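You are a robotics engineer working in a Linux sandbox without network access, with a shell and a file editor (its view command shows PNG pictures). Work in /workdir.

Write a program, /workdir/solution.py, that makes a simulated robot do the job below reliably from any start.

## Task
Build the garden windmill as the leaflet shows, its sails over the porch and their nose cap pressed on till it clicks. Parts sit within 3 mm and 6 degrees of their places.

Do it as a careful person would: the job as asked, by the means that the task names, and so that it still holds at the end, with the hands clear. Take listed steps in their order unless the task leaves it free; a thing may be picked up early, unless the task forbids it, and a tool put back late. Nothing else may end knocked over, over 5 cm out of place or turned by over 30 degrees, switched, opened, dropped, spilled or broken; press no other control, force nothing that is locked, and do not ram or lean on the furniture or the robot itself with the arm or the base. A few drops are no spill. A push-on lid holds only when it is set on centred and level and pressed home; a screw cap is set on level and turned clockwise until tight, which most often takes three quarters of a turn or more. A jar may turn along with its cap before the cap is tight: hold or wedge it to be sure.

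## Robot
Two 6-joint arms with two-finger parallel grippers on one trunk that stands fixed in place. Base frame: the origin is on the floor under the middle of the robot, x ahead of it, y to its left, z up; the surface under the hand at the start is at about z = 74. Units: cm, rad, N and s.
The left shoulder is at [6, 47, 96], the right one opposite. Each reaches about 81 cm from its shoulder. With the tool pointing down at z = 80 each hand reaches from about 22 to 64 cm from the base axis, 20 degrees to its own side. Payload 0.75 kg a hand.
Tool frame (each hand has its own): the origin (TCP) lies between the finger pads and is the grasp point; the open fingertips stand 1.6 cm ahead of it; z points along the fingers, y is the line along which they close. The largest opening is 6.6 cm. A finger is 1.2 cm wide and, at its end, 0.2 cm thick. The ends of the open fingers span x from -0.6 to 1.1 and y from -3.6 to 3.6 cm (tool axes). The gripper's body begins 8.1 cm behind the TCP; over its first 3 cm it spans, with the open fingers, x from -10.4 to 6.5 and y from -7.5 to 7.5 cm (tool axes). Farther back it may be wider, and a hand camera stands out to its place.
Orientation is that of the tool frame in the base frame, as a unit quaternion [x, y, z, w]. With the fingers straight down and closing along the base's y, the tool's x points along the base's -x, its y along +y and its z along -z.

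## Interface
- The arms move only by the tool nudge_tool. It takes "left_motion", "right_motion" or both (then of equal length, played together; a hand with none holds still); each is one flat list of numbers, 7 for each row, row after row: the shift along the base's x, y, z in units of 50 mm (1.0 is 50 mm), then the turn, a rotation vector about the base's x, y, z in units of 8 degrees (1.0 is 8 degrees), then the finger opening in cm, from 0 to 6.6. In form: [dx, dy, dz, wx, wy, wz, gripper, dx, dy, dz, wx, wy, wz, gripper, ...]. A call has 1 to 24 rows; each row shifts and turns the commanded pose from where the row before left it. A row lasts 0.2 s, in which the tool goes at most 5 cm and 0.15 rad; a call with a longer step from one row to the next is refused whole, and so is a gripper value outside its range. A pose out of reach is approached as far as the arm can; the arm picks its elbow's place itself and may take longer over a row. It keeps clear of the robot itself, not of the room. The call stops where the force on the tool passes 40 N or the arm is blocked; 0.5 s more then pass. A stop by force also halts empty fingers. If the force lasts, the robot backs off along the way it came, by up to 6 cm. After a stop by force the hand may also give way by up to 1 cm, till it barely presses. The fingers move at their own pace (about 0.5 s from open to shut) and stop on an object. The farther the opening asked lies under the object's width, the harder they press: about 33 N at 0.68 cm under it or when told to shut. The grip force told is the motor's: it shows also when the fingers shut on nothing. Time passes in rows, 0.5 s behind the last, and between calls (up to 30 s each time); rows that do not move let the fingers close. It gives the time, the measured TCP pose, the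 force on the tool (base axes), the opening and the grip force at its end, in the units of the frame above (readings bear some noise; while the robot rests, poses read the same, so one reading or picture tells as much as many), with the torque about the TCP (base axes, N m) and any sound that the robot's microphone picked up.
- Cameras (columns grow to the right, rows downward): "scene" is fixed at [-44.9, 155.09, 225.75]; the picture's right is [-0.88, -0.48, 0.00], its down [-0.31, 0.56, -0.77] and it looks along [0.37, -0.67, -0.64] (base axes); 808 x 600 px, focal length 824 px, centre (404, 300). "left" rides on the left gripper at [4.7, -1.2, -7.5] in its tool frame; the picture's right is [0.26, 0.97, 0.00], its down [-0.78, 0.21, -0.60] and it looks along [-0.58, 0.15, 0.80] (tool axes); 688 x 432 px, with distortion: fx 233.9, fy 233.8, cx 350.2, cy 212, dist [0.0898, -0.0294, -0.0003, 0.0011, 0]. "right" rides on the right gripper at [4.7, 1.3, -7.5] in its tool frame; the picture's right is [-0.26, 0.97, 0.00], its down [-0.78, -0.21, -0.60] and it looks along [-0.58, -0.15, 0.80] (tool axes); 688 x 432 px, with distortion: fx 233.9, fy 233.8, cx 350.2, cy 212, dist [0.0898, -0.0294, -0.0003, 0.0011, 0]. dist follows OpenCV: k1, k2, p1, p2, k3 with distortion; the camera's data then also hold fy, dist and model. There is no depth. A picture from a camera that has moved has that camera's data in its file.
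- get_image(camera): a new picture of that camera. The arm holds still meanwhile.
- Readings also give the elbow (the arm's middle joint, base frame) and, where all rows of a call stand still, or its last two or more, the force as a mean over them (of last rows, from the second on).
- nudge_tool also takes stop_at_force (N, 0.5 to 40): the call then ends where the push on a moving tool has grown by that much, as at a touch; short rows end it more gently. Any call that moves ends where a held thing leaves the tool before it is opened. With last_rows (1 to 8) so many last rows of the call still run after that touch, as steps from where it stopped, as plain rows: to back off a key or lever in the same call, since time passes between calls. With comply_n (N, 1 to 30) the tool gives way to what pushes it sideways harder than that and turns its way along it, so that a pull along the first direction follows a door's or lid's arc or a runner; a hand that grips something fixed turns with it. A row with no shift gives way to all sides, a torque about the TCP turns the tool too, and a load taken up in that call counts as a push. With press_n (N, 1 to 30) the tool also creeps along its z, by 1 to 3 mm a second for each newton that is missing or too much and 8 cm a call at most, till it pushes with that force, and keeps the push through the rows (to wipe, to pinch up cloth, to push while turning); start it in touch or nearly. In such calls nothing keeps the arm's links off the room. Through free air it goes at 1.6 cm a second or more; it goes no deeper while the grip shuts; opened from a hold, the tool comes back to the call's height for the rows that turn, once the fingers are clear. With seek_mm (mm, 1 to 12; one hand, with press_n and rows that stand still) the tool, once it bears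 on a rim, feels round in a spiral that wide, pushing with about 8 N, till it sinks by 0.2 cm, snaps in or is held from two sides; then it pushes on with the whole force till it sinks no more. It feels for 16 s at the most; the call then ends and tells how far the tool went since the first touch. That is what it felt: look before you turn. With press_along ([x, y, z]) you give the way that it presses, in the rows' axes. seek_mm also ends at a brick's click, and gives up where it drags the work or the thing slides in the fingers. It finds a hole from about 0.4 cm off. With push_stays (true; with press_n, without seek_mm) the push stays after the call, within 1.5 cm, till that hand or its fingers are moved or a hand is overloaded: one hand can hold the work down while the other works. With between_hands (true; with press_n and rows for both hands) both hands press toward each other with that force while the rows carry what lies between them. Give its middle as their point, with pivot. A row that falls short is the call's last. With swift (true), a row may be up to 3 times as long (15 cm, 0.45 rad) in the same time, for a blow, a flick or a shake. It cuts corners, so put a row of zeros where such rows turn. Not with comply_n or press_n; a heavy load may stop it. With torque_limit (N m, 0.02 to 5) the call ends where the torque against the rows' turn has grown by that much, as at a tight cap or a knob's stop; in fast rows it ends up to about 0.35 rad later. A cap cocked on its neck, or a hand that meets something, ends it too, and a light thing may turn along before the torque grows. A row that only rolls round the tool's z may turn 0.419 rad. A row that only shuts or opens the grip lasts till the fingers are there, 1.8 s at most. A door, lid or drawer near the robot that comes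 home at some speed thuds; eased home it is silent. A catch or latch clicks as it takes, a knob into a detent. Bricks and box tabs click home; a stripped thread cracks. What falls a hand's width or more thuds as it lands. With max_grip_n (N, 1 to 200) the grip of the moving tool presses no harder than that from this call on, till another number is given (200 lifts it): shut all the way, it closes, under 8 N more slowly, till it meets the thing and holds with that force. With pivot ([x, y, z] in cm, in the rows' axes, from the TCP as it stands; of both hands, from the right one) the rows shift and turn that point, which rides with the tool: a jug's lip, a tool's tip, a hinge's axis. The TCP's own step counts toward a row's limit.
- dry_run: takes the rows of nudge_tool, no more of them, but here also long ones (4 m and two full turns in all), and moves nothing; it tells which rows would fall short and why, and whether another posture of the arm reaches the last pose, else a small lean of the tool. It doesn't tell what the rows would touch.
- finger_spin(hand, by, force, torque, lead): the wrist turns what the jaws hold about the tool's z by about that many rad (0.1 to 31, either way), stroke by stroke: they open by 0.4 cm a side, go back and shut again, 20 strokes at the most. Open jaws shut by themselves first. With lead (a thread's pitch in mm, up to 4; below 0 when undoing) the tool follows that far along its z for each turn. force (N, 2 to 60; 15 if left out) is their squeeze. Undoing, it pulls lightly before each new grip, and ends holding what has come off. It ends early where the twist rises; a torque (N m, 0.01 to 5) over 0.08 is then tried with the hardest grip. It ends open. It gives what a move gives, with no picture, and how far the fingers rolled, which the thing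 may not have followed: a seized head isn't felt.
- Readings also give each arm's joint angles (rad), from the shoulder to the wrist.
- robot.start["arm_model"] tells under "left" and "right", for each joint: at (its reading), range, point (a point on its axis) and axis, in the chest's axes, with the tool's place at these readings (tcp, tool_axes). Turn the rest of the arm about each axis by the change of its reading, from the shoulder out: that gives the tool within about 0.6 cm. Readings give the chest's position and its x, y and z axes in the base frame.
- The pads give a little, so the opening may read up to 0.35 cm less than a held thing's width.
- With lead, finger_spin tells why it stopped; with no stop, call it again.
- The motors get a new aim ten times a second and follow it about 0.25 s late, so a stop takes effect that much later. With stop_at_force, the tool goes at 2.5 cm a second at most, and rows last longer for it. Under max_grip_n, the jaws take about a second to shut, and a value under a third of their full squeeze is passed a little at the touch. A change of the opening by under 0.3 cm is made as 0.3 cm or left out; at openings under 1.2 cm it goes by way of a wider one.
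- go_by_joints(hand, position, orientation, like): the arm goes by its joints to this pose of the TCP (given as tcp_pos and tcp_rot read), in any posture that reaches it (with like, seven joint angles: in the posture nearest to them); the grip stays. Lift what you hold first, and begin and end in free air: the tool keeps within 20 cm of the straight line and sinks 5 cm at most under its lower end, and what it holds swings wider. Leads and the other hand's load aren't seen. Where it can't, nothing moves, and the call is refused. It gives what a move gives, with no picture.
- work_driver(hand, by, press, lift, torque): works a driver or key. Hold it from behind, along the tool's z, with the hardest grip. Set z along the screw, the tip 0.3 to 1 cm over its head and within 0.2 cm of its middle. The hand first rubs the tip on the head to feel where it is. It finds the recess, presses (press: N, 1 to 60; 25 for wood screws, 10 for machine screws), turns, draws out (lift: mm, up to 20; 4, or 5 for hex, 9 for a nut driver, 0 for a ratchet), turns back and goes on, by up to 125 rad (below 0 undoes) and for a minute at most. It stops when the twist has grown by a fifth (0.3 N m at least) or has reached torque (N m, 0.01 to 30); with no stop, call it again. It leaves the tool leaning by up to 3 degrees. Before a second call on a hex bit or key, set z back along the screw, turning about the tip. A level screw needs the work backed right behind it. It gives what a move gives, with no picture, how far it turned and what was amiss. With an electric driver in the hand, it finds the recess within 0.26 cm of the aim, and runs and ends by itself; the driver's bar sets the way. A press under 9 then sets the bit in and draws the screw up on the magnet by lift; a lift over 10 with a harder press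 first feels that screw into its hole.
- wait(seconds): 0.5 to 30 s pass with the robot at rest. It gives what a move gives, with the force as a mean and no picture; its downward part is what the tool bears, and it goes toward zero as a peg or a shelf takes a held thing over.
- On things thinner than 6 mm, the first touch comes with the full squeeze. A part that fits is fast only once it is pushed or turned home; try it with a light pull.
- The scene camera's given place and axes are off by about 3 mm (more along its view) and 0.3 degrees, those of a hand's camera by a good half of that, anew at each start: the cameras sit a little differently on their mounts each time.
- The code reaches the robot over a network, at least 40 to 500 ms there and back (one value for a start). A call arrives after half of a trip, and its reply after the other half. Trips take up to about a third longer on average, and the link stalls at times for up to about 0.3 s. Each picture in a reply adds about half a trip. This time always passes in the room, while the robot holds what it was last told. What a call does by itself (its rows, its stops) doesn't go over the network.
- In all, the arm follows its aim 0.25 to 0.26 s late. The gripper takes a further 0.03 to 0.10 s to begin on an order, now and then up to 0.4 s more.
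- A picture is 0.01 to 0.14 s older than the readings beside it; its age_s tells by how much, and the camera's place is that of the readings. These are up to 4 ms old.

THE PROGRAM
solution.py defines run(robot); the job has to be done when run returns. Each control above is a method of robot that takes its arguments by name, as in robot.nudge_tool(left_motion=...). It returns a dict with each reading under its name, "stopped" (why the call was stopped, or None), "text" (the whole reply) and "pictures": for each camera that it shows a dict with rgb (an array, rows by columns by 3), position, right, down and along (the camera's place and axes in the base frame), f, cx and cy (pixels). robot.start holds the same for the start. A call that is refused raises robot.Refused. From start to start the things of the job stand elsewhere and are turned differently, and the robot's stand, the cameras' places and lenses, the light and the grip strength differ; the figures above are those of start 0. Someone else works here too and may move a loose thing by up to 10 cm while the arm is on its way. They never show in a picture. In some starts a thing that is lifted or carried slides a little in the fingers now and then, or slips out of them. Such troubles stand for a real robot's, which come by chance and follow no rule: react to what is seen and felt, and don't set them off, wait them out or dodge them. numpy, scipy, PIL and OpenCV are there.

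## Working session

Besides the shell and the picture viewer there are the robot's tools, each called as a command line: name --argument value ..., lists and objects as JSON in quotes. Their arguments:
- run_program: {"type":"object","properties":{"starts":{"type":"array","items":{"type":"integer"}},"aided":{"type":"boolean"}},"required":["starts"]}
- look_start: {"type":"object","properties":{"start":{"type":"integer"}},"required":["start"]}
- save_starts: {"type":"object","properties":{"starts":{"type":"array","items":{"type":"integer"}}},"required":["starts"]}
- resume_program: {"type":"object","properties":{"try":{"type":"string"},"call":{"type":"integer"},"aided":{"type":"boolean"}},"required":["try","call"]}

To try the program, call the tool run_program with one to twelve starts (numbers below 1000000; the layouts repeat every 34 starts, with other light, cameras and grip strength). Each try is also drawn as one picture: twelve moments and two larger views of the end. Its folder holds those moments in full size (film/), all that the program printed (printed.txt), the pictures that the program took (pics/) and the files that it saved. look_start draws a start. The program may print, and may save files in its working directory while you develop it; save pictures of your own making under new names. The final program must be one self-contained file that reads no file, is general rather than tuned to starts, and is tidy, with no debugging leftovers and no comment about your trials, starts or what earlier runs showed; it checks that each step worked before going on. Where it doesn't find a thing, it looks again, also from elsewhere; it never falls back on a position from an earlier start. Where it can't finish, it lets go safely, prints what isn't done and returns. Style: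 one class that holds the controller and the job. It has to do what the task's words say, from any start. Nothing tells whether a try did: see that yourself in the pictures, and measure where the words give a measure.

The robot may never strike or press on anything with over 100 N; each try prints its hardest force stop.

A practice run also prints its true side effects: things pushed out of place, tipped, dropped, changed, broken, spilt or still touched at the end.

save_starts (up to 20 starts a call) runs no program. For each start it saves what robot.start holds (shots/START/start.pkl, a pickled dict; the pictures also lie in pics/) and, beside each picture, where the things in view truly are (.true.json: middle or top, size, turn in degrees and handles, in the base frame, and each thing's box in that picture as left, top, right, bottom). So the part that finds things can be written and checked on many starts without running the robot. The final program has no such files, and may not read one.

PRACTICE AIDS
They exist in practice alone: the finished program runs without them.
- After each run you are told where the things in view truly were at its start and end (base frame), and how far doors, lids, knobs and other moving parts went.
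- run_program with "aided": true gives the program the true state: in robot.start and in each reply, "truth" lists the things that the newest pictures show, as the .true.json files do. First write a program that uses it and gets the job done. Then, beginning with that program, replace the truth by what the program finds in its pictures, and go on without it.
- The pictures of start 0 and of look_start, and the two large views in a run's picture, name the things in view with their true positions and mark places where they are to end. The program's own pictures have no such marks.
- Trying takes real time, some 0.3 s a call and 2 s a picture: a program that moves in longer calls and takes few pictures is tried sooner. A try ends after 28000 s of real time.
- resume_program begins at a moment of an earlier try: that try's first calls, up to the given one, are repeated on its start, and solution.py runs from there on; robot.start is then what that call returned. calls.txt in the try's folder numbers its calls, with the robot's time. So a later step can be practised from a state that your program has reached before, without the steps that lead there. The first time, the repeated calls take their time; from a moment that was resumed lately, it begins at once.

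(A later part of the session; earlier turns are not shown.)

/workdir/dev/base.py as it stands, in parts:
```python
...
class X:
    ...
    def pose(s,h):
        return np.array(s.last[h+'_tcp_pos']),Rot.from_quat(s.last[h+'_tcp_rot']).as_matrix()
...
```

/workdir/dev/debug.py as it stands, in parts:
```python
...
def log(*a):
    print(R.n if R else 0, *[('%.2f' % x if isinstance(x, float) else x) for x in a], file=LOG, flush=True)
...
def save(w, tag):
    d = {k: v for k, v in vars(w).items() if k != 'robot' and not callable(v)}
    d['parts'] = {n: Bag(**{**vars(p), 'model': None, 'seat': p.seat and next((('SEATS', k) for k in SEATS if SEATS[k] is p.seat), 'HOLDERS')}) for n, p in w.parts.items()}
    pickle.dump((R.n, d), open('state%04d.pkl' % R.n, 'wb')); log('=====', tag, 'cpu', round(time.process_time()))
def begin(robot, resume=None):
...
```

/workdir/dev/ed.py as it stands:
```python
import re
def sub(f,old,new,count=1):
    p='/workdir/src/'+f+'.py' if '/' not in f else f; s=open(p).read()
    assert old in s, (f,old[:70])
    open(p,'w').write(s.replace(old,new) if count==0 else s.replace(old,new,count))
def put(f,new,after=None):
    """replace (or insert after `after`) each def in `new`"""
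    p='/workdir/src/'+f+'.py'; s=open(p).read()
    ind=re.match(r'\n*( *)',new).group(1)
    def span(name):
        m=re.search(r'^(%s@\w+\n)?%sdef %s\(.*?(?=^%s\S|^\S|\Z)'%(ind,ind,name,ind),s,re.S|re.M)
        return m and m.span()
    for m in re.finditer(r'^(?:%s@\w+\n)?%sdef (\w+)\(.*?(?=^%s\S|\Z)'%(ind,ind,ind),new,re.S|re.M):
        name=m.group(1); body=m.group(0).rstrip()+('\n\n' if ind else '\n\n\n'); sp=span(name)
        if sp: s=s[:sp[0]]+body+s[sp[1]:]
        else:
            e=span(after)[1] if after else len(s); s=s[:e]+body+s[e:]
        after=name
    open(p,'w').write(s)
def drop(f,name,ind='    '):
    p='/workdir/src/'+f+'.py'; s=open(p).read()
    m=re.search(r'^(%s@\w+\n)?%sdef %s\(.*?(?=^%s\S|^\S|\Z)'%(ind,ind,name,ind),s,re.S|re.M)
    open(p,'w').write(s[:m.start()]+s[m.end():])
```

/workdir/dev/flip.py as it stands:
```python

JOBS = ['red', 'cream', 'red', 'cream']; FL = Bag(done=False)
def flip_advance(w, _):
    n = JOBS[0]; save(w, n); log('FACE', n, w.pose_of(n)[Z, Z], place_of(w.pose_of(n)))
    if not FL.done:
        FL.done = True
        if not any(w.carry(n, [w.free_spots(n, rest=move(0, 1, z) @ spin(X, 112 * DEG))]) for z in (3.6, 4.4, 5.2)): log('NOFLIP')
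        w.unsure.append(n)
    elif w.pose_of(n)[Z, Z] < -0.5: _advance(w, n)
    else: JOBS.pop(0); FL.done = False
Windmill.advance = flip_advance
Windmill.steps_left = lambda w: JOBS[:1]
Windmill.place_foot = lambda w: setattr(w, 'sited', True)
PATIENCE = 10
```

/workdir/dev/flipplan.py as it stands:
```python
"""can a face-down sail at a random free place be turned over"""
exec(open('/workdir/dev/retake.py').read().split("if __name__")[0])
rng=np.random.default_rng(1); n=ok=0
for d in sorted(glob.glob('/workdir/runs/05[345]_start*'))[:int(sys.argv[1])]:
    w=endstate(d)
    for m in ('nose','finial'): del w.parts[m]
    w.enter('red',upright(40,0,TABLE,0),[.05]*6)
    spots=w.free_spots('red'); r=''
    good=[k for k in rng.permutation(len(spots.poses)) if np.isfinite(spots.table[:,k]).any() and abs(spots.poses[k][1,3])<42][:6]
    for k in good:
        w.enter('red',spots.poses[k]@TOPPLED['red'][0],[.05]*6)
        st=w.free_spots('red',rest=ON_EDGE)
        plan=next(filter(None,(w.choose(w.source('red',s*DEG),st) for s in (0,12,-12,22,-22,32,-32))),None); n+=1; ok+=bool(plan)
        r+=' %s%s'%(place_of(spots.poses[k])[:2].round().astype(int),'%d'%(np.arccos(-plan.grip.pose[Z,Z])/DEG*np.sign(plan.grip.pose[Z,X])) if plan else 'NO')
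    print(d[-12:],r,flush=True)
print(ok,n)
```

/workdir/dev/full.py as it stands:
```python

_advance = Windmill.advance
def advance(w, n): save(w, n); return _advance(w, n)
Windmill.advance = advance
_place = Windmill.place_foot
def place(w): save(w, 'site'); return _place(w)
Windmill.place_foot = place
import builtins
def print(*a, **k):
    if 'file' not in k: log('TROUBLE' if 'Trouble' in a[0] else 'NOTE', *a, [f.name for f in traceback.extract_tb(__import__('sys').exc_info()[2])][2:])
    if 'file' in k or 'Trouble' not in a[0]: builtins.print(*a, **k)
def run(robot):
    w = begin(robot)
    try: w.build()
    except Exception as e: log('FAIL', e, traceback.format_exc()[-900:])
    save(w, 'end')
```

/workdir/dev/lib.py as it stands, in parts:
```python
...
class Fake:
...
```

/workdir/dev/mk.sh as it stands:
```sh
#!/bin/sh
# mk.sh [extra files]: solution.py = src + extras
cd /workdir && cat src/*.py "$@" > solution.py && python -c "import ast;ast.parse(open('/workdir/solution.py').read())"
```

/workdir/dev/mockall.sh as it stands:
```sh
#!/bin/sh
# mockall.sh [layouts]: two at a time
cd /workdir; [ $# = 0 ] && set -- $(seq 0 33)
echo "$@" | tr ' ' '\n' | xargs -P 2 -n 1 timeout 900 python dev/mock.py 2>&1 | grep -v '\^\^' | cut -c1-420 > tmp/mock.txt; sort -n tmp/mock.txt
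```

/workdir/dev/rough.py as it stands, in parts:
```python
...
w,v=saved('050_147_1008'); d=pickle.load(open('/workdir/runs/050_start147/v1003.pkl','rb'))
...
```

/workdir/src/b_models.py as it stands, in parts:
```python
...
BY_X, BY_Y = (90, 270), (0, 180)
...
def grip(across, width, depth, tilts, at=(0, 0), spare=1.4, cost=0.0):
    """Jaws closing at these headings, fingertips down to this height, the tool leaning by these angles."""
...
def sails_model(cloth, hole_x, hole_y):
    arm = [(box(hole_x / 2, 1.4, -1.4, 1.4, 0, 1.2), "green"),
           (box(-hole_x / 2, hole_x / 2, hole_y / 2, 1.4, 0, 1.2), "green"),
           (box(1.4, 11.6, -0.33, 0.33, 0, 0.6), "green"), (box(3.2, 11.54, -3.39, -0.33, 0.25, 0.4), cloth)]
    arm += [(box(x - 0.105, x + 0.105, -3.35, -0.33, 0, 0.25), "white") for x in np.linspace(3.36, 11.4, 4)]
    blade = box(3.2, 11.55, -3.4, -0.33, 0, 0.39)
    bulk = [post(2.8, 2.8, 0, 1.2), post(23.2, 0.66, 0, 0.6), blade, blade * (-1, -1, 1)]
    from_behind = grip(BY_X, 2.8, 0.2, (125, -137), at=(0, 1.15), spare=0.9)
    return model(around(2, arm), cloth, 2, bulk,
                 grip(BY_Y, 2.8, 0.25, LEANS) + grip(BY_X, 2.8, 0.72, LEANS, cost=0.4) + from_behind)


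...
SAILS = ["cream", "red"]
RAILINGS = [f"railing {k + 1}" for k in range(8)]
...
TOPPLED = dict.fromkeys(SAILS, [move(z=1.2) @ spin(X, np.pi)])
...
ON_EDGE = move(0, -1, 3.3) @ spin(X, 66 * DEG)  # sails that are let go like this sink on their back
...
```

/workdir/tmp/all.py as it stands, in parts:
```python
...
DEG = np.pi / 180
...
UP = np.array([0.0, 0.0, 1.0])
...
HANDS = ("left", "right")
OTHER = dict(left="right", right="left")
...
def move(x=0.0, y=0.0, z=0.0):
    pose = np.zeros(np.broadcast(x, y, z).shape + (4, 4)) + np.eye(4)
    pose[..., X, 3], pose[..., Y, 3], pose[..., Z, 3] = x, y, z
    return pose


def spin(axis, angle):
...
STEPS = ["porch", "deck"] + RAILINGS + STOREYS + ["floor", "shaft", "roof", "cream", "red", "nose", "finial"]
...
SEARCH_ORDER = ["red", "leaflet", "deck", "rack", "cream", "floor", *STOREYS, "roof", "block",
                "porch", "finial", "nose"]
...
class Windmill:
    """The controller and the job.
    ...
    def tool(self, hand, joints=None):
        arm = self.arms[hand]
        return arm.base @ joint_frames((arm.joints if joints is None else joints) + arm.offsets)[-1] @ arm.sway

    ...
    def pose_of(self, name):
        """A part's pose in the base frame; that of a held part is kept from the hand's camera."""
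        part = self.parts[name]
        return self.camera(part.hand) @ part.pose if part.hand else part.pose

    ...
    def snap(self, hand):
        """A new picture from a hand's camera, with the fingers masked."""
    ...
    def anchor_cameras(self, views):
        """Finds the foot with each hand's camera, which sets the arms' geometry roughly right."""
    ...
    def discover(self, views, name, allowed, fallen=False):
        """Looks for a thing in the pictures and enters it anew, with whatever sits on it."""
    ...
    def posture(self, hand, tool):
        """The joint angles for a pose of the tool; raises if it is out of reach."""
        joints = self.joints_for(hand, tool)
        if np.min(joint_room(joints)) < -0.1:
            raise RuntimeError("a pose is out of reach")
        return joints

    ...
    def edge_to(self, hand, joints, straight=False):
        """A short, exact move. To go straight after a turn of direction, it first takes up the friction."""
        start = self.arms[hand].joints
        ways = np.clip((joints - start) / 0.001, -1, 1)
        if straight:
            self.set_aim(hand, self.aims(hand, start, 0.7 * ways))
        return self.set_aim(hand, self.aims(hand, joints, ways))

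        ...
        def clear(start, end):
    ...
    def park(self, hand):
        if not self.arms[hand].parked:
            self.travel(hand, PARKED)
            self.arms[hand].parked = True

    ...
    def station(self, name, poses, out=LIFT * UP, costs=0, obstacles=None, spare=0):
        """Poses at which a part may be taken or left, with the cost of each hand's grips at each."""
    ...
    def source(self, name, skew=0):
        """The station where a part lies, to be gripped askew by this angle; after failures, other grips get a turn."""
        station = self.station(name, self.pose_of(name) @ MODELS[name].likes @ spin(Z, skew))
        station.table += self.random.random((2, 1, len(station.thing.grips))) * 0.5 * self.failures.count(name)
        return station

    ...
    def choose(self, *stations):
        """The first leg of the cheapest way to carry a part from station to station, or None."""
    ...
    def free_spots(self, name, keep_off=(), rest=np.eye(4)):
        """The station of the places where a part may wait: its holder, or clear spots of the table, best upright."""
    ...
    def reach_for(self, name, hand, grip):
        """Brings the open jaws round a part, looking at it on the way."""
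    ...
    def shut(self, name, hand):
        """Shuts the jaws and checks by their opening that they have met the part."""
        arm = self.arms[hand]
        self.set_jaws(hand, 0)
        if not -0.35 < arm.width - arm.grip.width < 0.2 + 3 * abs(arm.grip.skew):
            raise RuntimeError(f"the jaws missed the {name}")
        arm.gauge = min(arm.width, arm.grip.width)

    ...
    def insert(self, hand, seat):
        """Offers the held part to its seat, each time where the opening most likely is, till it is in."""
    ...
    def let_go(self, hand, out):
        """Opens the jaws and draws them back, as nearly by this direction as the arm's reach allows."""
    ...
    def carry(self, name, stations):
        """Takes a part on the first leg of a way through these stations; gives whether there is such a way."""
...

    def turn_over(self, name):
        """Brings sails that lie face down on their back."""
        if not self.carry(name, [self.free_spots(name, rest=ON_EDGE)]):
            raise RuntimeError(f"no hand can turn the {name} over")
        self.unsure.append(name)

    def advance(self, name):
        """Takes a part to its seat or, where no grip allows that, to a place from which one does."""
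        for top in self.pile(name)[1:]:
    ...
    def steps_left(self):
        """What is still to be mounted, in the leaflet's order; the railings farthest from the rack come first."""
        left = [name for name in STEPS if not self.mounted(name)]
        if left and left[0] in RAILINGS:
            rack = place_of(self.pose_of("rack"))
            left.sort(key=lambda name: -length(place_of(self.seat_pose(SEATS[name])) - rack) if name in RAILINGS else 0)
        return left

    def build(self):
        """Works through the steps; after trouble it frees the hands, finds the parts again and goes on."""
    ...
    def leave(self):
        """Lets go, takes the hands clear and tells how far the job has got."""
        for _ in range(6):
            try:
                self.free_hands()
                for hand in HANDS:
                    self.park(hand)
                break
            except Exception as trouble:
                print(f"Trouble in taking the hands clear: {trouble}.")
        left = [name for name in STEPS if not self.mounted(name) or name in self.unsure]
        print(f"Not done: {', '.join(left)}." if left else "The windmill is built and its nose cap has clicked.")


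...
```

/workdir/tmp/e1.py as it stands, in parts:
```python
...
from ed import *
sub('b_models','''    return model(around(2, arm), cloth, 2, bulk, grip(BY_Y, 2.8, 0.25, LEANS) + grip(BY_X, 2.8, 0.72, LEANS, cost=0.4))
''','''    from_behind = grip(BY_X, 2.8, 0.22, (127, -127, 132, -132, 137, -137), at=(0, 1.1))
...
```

```bash
cd /workdir; for s in 206 205 208 209 211 213; do echo == $s; grep "FACE\|TROUBLE\|NOFLIP\| plan \|heard" runs/056_start$s/log.txt | cut -c1-130; done
```

```text
== 206
26 FACE red 1.00 [ 68.11 -23.05  73.99]
26 plan red to None skew 0.21 right 5.50 2.80 0.64
55 TROUBLE Trouble with the red: the red does not sit right. ['<genexpr>', 'carry', 'deliver', 'confirm']
63 FACE red -1.00 [ 64.2  -12.94  75.2 ]
63 plan red to None skew 0.00 right 2.82 2.80 -0.68
91 TROUBLE Trouble with the red: the red does not sit right. ['advance', 'turn_over', 'carry', 'deliver', 'confirm']
97 FACE red 1.00 [ 63.48 -19.02  73.99]
97 FACE cream 1.00 [ 59.07 -35.4   74.  ]
97 NOFLIP
101 FACE cream 1.00 [ 59.08 -35.41  74.  ]
101 FACE red 1.00 [ 63.49 -19.07  73.99]
101 plan red to None skew 0.00 right 5.68 2.80 0.64
130 TROUBLE Trouble with the red: the red does not sit right. ['<genexpr>', 'carry', 'deliver', 'confirm']
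138 FACE red -1.00 [ 65.43 -15.56  75.18]
138 plan red to None skew 0.21 right 4.01 2.80 -0.68
146 TROUBLE Trouble with the red: the jaws did not get round the red. ['advance', 'turn_over', 'carry', 'take', 'reach_for']
156 FACE red -1.00 [ 65.49 -15.43  75.18]
156 plan red to None skew 0.21 right 3.31 2.80 -0.68
164 TROUBLE Trouble with the red: the jaws did not get round the red. ['advance', 'turn_over', 'carry', 'take', 'reach_for']
174 FACE red -1.00 [ 64.94 -14.67  75.23]
174 plan red to None skew 0.21 right 5.11 2.80 -0.68
182 TROUBLE Trouble with the red: the jaws did not get round the red. ['advance', 'turn_over', 'carry', 'take', 'reach_for']
192 FACE red -1.00 [ 64.53 -13.1   75.19]
192 plan red to None skew 0.21 right 2.93 2.80 -0.68
200 TROUBLE Trouble with the red: the jaws did not get round the red. ['advance', 'turn_over', 'carry', 'take', 'reach_for']
209 FACE red -1.00 [ 65.96 -15.34  75.18]
209 plan red to None skew 0.21 right 6.00 2.80 -0.68
216 TROUBLE Trouble with the red: the jaws did not get round the red. ['advance', 'turn_over', 'carry', 'take', 'reach_for']
225 FACE red -1.00 [ 65.2  -14.47  75.19]
225 plan red to None skew 0.21 right 5.62 2.80 -0.68
232 TROUBLE Trouble with the red: the jaws did not get round the red. ['advance', 'turn_over', 'carry', 'take', 'reach_for']
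241 FACE red -1.00 [ 66.25 -15.24  75.18]
241 plan red to None skew 0.21 right 7.13 2.80 -0.68
248 TROUBLE Trouble with the red: the jaws did not get round the red. ['advance', 'turn_over', 'carry', 'take', 'reach_for']
== 205
29 FACE red 1.00 [ 69.16 -26.22  74.  ]
29 plan red to None skew 0.00 right 5.55 2.80 0.64
59 TROUBLE Trouble with the red: the red does not sit right. ['<genexpr>', 'carry', 'deliver', 'confirm']
65 FACE red -1.00 [ 66.52 -47.73  75.19]
65 plan red to None skew 0.00 right 2.02 2.80 -0.68
94 TROUBLE Trouble with the red: the red does not sit right. ['advance', 'turn_over', 'carry', 'deliver', 'confirm']
101 FACE red 1.00 [ 63.52 -58.    74.  ]
101 FACE cream 1.00 [ 52.79 -30.23  74.01]
101 NOFLIP
106 FACE cream 1.00 [ 52.8  -30.22  74.01]
106 FACE red 1.00 [ 63.52 -58.03  74.  ]
106 plan red to None skew 0.21 right 5.50 2.80 0.64
134 TROUBLE Trouble with the red: the red does not sit right. ['<genexpr>', 'carry', 'deliver', 'confirm']
141 FACE red -1.00 [ 57.95 -58.92  75.2 ]
141 plan red to None skew -0.21 right 2.79 2.80 0.82
147 TROUBLE Trouble with the red: the jaws missed the red. ['advance', 'turn_over', 'carry', 'take', 'shut']
159 FACE red -1.00 [ 59.32 -60.39  75.19]
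159 plan red to None skew -0.21 right 3.16 2.80 -0.68
168 TROUBLE Trouble with the red: the jaws missed the red. ['advance', 'turn_over', 'carry', 'take', 'shut']
177 FACE red -1.00 [ 61.26 -61.89  75.2 ]
177 plan red to None skew 0.00 right 3.36 2.80 0.82
204 TROUBLE Trouble with the red: the red does not sit right. ['advance', 'turn_over', 'carry', 'deliver', 'confirm']
210 FACE red 1.00 [ 55.   -58.42  74.  ]
210 FACE cream 1.00 [ 52.8  -30.21  74.01]
210 NOFLIP
214 FACE cream 1.00 [ 52.8  -30.21  74.  ]
== 208
26 FACE red 1.00 [ 57.28 -30.66  74.  ]
26 NOFLIP
31 FACE red 1.00 [ 57.28 -30.65  74.  ]
31 FACE cream 1.00 [ 44.57 -18.54  74.  ]
31 plan cream to None skew -0.21 right 5.68 2.80 0.64
59 TROUBLE Trouble with the cream: the cream does not sit right. ['<genexpr>', 'carry', 'deliver', 'confirm']
66 FACE cream -1.00 [ 68.62 -58.05  75.2 ]
66 plan cream to None skew 0.00 right 2.20 2.80 0.82
97 TROUBLE Trouble with the cream: the cream does not sit right. ['advance', 'turn_over', 'carry', 'deliver', 'confirm']
104 FACE cream 1.00 [ 59.86 -59.33  74.  ]
104 FACE red 1.00 [ 57.3  -30.64  74.  ]
104 plan red to None skew 0.00 right 4.45 2.80 0.64
134 TROUBLE Trouble with the red: the red does not sit right. ['<genexpr>', 'carry', 'deliver', 'confirm']
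142 FACE red -1.00 [ 54.72 -30.32  75.2 ]
142 plan red to None skew 0.00 right 1.75 2.80 -0.68
172 TROUBLE Trouble with the red: the red does not sit right. ['advance', 'turn_over', 'carry', 'deliver', 'confirm']
179 FACE red 1.00 [ 52.84 -29.8   73.99]
179 FACE cream 1.00 [ 59.86 -59.35  74.  ]
179 plan cream to None skew 0.00 right 5.30 2.80 0.64
209 TROUBLE Trouble with the cream: the cream does not sit right. ['<genexpr>', 'carry', 'deliver', 'confirm']
216 FACE cream -1.00 [ 59.91 -58.61  75.2 ]
216 plan cream to None skew 0.00 right 1.76 2.80 0.82
246 TROUBLE Trouble with the cream: the cream does not sit right. ['advance', 'turn_over', 'carry', 'deliver', 'confirm']
254 FACE cream 1.00 [ 57.42 -55.7   74.  ]
== 209
26 FACE red 1.00 [ 70.84 -27.3   73.99]
26 plan red to None skew 0.00 right 5.26 2.80 0.64
59 TROUBLE Trouble with the red: the red does not sit right. ['<genexpr>', 'carry', 'deliver', 'confirm']
66 FACE red -1.00 [ 61.92 -51.18  75.21]
66 plan red to None skew 0.00 right 1.55 2.80 0.82
95 TROUBLE Trouble with the red: the red does not sit right. ['advance', 'turn_over', 'carry', 'deliver', 'confirm']
102 FACE red 1.00 [ 60.71 -46.54  74.01]
102 FACE cream 1.00 [ 52.68 -21.17  74.01]
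102 plan cream to None skew 0.56 right 4.27 2.80 0.64
108 TROUBLE Trouble with the cream: the jaws missed the cream. ['<genexpr>', 'carry', 'take', 'shut']
115 FACE cream 1.00 [ 53.31 -19.46  73.99]
115 FACE red 1.00 [ 60.71 -46.61  74.01]
115 plan red to None skew 0.00 right 5.05 2.80 0.64
144 TROUBLE Trouble with the red: the red does not sit right. ['<genexpr>', 'carry', 'deliver', 'confirm']
150 FACE red -1.00 [ 63.22 -47.73  75.22]
150 plan red to None skew 0.00 right 1.86 2.80 0.82
177 TROUBLE Trouble with the red: the red does not sit right. ['advance', 'turn_over', 'carry', 'deliver', 'confirm']
185 FACE red 1.00 [ 61.98 -44.27  74.  ]
185 FACE cream 1.00 [ 53.3  -19.47  73.99]
185 plan cream to None skew 0.00 right 4.76 2.80 0.64
213 TROUBLE Trouble with the cream: the cream does not sit right. ['<genexpr>', 'carry', 'deliver', 'confirm']
221 FACE cream -1.00 [ 55.93 -22.18  75.21]
221 plan cream to None skew 0.00 right 1.82 2.80 0.82
251 TROUBLE Trouble with the cream: the cream does not sit right. ['advance', 'turn_over', 'carry', 'deliver', 'confirm']
258 FACE cream 1.00 [ 56.85 -18.55  74.  ]
== 211
26 FACE red 1.00 [ 59.11 -19.8   74.01]
26 plan red to None skew 0.00 right 4.97 2.80 0.64
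58 TROUBLE Trouble with the red: the red does not sit right. ['<genexpr>', 'carry', 'deliver', 'confirm']
65 FACE red -1.00 [ 63.41 -27.4   75.2 ]
65 plan red to None skew 0.21 right 2.69 2.80 0.82
72 TROUBLE Trouble with the red: the jaws did not get round the red. ['advance', 'turn_over', 'carry', 'take', 'reach_for']
81 FACE red -1.00 [ 63.42 -27.41  75.2 ]
81 plan red to None skew 0.21 right 2.54 2.80 0.82
89 TROUBLE Trouble with the red: the jaws did not get round the red. ['advance', 'turn_over', 'carry', 'take', 'reach_for']
99 FACE red -1.00 [ 63.44 -27.4   75.2 ]
99 plan red to None skew 0.21 right 2.45 2.80 0.82
106 TROUBLE Trouble with the red: the jaws did not get round the red. ['advance', 'turn_over', 'carry', 'take', 'reach_for']
116 FACE red -1.00 [ 63.44 -27.4   75.2 ]
116 plan red to None skew 0.21 right 2.55 2.80 0.82
123 TROUBLE Trouble with the red: the jaws did not get round the red. ['advance', 'turn_over', 'carry', 'take', 'reach_for']
132 FACE red -1.00 [ 63.45 -27.39  75.2 ]
132 plan red to None skew 0.21 right 4.01 2.80 0.82
140 TROUBLE Trouble with the red: the jaws did not get round the red. ['advance', 'turn_over', 'carry', 'take', 'reach_for']
149 FACE red -1.00 [ 63.44 -27.41  75.2 ]
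149 plan red to None skew 0.21 right 3.31 2.80 0.82
156 TROUBLE Trouble with the red: the jaws did not get round the red. ['advance', 'turn_over', 'carry', 'take', 'reach_for']
166 FACE red -1.00 [ 63.46 -27.4   75.2 ]
166 plan red to None skew 0.21 right 2.81 2.80 0.82
173 TROUBLE Trouble with the red: the jaws did not get round the red. ['advance', 'turn_over', 'carry', 'take', 'reach_for']
183 FACE red -1.00 [ 63.46 -27.4   75.2 ]
183 plan red to None skew 0.21 right 5.53 2.80 0.82
190 TROUBLE Trouble with the red: the jaws did not get round the red. ['advance', 'turn_over', 'carry', 'take', 'reach_for']
200 FACE red -1.00 [ 63.47 -27.4   75.2 ]
200 plan red to None skew 0.21 right 4.47 2.80 0.82
207 TROUBLE Trouble with the red: the jaws did not get round the red. ['advance', 'turn_over', 'carry', 'take', 'reach_for']
== 213
36 FACE red 1.00 [ 53.54 -10.8   74.  ]
36 NOFLIP
42 FACE red 1.00 [ 53.54 -10.79  74.  ]
42 FACE cream 1.00 [ 59.24 -41.97  74.01]
42 NOFLIP
46 FACE cream 1.00 [ 59.26 -41.97  74.  ]
46 FACE red 1.00 [ 53.54 -10.79  74.  ]
46 NOFLIP
50 FACE red 1.00 [ 53.54 -10.79  74.  ]
50 FACE cream 1.00 [ 59.26 -41.97  74.  ]
50 NOFLIP
55 FACE cream 1.00 [ 59.26 -41.97  74.  ]
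```

```bash
cd /workdir && python - <<'EOF'
import sys; sys.path.insert(0,'dev')
from ed import *
sub('b_models','''    from_behind = grip(BY_X, 2.8, 0.2, (125, -137), at=(0, 1.15), spare=0.9)
''','''    from_behind = grip(BY_X, 2.8, 0.2, (125, -137), at=(0, 1.15), spare=0.9, cost=3)
    from_behind += grip(BY_Y, 2.8, 0.55, (180, 165, -165, 150, -150))
''')
put('h_job','''    def turn_over(self, name):
        """Tips sails that lie face down onto their back, or takes them to a place where a hand can do that."""
        edge = self.free_spots(name, rest=ON_EDGE)
        relays = [] if self.choose(self.source(name), edge) else [self.free_spots(name, rest=TOPPLED[name][0])]
        if not self.carry(name, relays + [edge]):
            raise RuntimeError(f"no hand can turn the {name} over")
        self.unsure.append(name)
''')
EOF
python - <<'EOF'
s=open('/workdir/dev/flipplan.py').read()
s=s.replace("plan=next(filter(None,(w.choose(w.source('red',s*DEG),st) for s in (0,12,-12,22,-22,32,-32))),None)","dn=w.free_spots('red',rest=TOPPLED['red'][0]); plan=w.choose(w.source('red'),st) or next(filter(None,(w.choose(w.source('red',s*DEG),dn,st) for s in (0,12,-12,22,-22,32,-32))),None)")
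open('/workdir/dev/flipplan.py','w').write(s)
EOF
time python dev/flipplan.py 12
```

```text
053_start181  [ 64 -17]-150 [62 37]125 [ 41 -36]-137 [ 60 -10]125 [ 49 -24]180 [ 63 -33]-165
053_start182  [ 66 -35]-137 [ 68 -22]125 [ 59 -25]-137 [54 -6]-150 [59  7]-150 [ 65 -18]125
053_start183  [ 54 -21]-165 [60 31]165 [46 41]125 [42 33]-137 [ 54 -17]125 [ 37 -30]-137
053_start184  [52 37]125 [66 41]125 [ 55 -17]-165 [60 32]125 [61 -9]-137 [61 -8]-150
053_start185  [ 40 -36]-137 [ 30 -20]-137 [52 39]-137 [ 66 -38]125 [ 48 -14]-137 [63 -8]125
053_start186  [54 12]-165 [57 33]125 [61 -2]125 [52 39]-137 [59 13]-150 [ 56 -40]125
053_start187  [ 60 -30]125 [ 48 -19]125 [ 58 -18]165 [ 47 -33]-137 [ 53 -22]125 [43 29]-137
053_start188  [60 31]180 [ 54 -25]125 [54 22]125 [54 39]-137 [41 37]125 [35 37]-137
053_start189  [49 42]-137 [ 63 -33]-137 [ 42 -11]-137 [ 62 -30]125 [ 50 -12]125 [ 68 -19]-150
053_start190  [ 59 -25]125 [ 58 -25]165 [ 59 -31]-137 [ 54 -25]125 [ 60 -30]125 [ 60 -30]125
053_start191  [ 60 -39]125 [64 24]125 [ 57 -16]-165 [54 10]125 [49 41]-137 [62 37]125
053_start192  [ 55 -39]125 [68 18]-150 [63 14]-150 [ 47 -33]-137 [ 58 -42]125 [60 31]180
72 72
real	0m51.102s
user	0m48.165s
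sys	0m2.560s
```

```bash
cd /workdir && ls runs/015_start0 | head -20; ls dev; grep -ln "Fake(" dev/*.py
```

```text
calls.txt
film.png
left0.pkl
left1.pkl
left2.pkl
left3.pkl
left4.pkl
left5.pkl
printed.txt
right0.pkl
right1.pkl
right2.pkl
right3.pkl
right4.pkl
right5.pkl
scene5.pkl
solution.py
at.sh
ba.py
base.py
bend.py
blind.py
debug.py
det.py
dims.py
drops.py
dropstat.py
ed.py
edges.py
ends.py
facing.py
fall.py
fin.py
final.py
fing.py
flip.py
flipplan.py
force2.py
full.py
heldbench.py
heldset.py
heldshow.py
kerr.py
kreg.py
lean.py
lg.sh
lib.py
map.py
mk.sh
mock.py
mockall.sh
mont.py
o1.py
offs.py
paint.py
plan0.py
plan1.py
plan2.py
plan3.py
probe_body.py
q2.py
q3.py
q4.py
qual.py
refit.py
relays.sh
restbench.py
retake.py
rise.py
rough.py
shapes.py
show.py
stiff.py
survey.py
tr.sh
tries.py
ups.py
vcore.py
widths.py
x_release.py
zoom.py
dev/det.py
dev/paint.py
dev/plan0.py
dev/survey.py
```

```bash
cd /workdir && cat dev/survey.py; cat dev/det.py | head -30
```

```text
exec(open('/workdir/dev/lib.py').read())
def survey_of(run,seed=0):
    d='/workdir/runs/'+run.replace('_','_start'); s=st0(run)
    w=Windmill(Fake(0)); w.random=np.random.default_rng(seed)
    for h in HANDS: w.arms[h].mount=w.arms[h].told_mount=s.arms[h].told_mount
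    views=[]
    for f in sorted(glob.glob(d+'/v*.jpg'))[:12]:
        if os.path.exists(f[:-3]+'pkl'): break
        views.append(w.snap(feed(w,run,int(f[-8:-4]))))
    return w,views
def arms(w):
    for h in HANDS:
        a=w.arms[h]; print('   ',h,'base',untwist(inv(SHOULDERS[h])@a.base)/ARM_DOUBTS['base'],'off',a.offsets/ARM_DOUBTS['offsets'],'mount',untwist(inv(a.told_mount)@a.mount)/ARM_DOUBTS['mount'])
from lib import *
from multiprocessing import Pool
args=[a for a in sys.argv[1:] if a.isdigit()]
def one(s):
    t=time.time(); r=Fake(s); w=Windmill(r); views=[w.snap(h) for i in range(6) for h in HANDS]; M={}
    w.anchor_cameras(views); bad=[]
    for n in SEARCH_ORDER:
        f=w.discover(views,n,w.on_table)
        if not f: bad.append('no '+n)
        else: M[n]=(f.merit,s)
    w.learn_from(views,[n for n in w.parts if n!='leaflet'])
    for n,k in LOOKALIKES.items():
        if n in w.parts: w.face_right_way(views,n)
    for n,p in r.truth.items():
        if n in w.parts:
            d=place_of(w.pose_of(n))-place_of(p); a=wrap(yaw_of(w.pose_of(n))-yaw_of(p),2*np.pi/MODELS[n].turns)/DEG
            if length(d)>1.9 or (abs(a)>4 and MODELS[n].turns<9): bad.append(f'{n} {d.round(1)} {a:.0f} rev={w.reversible.get(n)}')
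    if 'finial' in w.parts and w.pose_of('finial')[Z,Z]<.5: bad.append('lying')
    if bad: print(s,round(time.time()-t,1),bad,flush=True)
    return s,M
res=Pool(2).map(one,list(map(int,args)) or range(34),1)
for n in SEARCH_ORDER:
    m=np.array(sorted(r[1][n] for r in res if n in r[1])); print('%-8s'%n,np.median(m,0)[:1],'worst',*m[:3])
```

```bash
cd /workdir && cat > tmp/t2.py <<'EOF'
exec(open('/workdir/dev/lib.py').read())
from multiprocessing import Pool
def one(s):
    r=Fake(s); w=Windmill(r); views=[w.snap(h) for i in range(6) for h in HANDS]; C=[]
    w.trace=lambda *a: a[0]=='cand' and C.append(a)
    w.anchor_cameras(views); out=[]
    for n in SEARCH_ORDER[:5]:
        C.clear(); f=w.discover(views,n,w.on_table)
        if n in SAILS: out.append('%s up %.2f down %.2f'%(n,max([c[5] for c in C if c[6]>0],default=0),max([c[5] for c in C if c[6]<0],default=0)))
    return s,out
for s,o in Pool(2).map(one,range(34),1): print(s,*o)
EOF
time python tmp/t2.py
```

```text
0 red up 0.76 down 0.08 cream up 0.86 down 0.26
1 red up 0.83 down 0.07 cream up 0.89 down 0.17
2 red up 0.76 down 0.07 cream up 0.80 down 0.13
3 red up 0.77 down 0.29 cream up 0.86 down 0.32
4 red up 0.78 down 0.37 cream up 0.88 down 0.16
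5 red up 0.78 down 0.07 cream up 0.91 down 0.25
6 red up 0.78 down 0.08 cream up 0.88 down 0.37
7 red up 0.75 down 0.09 cream up 0.91 down 0.16
8 red up 0.76 down 0.08 cream up 0.90 down 0.18
9 red up 0.71 down 0.03 cream up 0.86 down 0.37
10 red up 0.79 down 0.08 cream up 0.76 down 0.45
11 red up 0.72 down 0.00 cream up 0.81 down 0.07
12 red up 0.70 down 0.11 cream up 0.80 down 0.22
13 red up 0.75 down 0.08 cream up 0.83 down 0.10
14 red up 0.74 down 0.04 cream up 0.82 down 0.12
15 red up 0.75 down 0.00 cream up 0.81 down 0.09
16 red up 0.79 down 0.10 cream up 0.91 down 0.14
17 red up 0.74 down 0.07 cream up 0.85 down 0.15
18 red up 0.75 down 0.00 cream up 0.89 down 0.53
19 red up 0.73 down 0.07 cream up 0.82 down 0.53
20 red up 0.76 down 0.08 cream up 0.80 down 0.24
21 red up 0.72 down 0.06 cream up 0.78 down 0.29
22 red up 0.79 down 0.07 cream up 0.91 down 0.16
23 red up 0.72 down 0.05 cream up 0.79 down 0.25
24 red up 0.71 down 0.06 cream up 0.85 down 0.17
25 red up 0.67 down 0.09 cream up 0.74 down 0.40
26 red up 0.74 down 0.07 cream up 0.89 down 0.34
27 red up 0.69 down 0.08 cream up 0.81 down 0.31
28 red up 0.85 down 0.06 cream up 0.75 down 0.11
29 red up 0.76 down 0.08 cream up 0.87 down 0.49
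30 red up 0.73 down 0.08 cream up 0.78 down 0.15
31 red up 0.82 down 0.23 cream up 0.83 down 0.12
32 red up 0.77 down 0.08 cream up 0.79 down 0.13
33 red up 0.64 down 0.07 cream up 0.80 down 0.33
real	1m37.023s
user	2m58.512s
sys	0m8.762s
```

```bash
cd /workdir && python - <<'EOF'
import sys; sys.path.insert(0,'dev')
from ed import *
sub('h_job','''        print(f"Not done: {', '.join(left)}." if left else "The windmill is built and its nose cap has clicked.")
''','''        if left:
            print(f"Not done, or not seen in place: {', '.join(left)}.")
        else:
            print("The windmill is built and its nose cap has clicked.")
''')
EOF
cat > dev/tilt.py <<'EOF'

_run = run
def run(robot):
    w = begin(robot)
    try:
        w.build(); save(w, 'end')
        rng = np.random.default_rng(); count = 0
        for n in rng.permutation(RAILINGS) if not w.steps_left() else ():
            n = str(n); st = w.station(n, w.pose_of(n)[None]); plan = w.choose(st, st)
            if plan and count < 2:
                count += 1; hand, a = plan.hand, rng.choice([-0.15, 0.15]); log('TILT', n, a, plan.grip.width, plan.grip.pose[Z, X])
                w.park(OTHER[hand]); w.reach_for(n, hand, plan.grip); w.shut(n, hand)
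                P = w.pose_of(n) @ move(z=.4); w.edge_to(hand, w.posture(hand, P @ move(z=.03) @ spin(X, a) @ inv(P) @ w.tool(hand)), True); w.let_go(hand, UP)
        if count:
            w.shaken, w.failures = STEPS, []
            w.build()
    except Exception as e: log('FAIL', e, traceback.format_exc()[-900:]); w.leave()
    save(w, 'end')
EOF
dev/mk.sh dev/debug.py dev/full.py dev/tilt.py && time dev/mockall.sh 1 2 27 28; tail -5 runs/mock_start1/log.txt
```

```text
1 calls 1224 96s carries 24 slides 4 missing [] [] 0
2 calls 1148 95s carries 22 slides 3 missing [] [] 0
27 calls 1180 93s carries 23 slides 3 missing [] [] 0
28 calls 1095 99s carries 22 slides 1 missing [] [] 0
1214 review red 2
1218 review nose 2
1223 review finial 2
1224 NOTE The windmill is built and its nose cap has clicked. []
1224 ===== end cpu 95
real	3m16.088s
user	6m20.101s
sys	0m1.614s
```

```bash
cd /workdir && for s in 1 2 27 28; do grep -m1 "===== end" runs/mock_start$s/log.txt; done; rm -rf tmp/src057; cp -r src tmp/src057; rm -f runs/056*/state*.pkl
```

```text
1095 ===== end cpu 74
1021 ===== end cpu 76
1057 ===== end cpu 74
966 ===== end cpu 76
```

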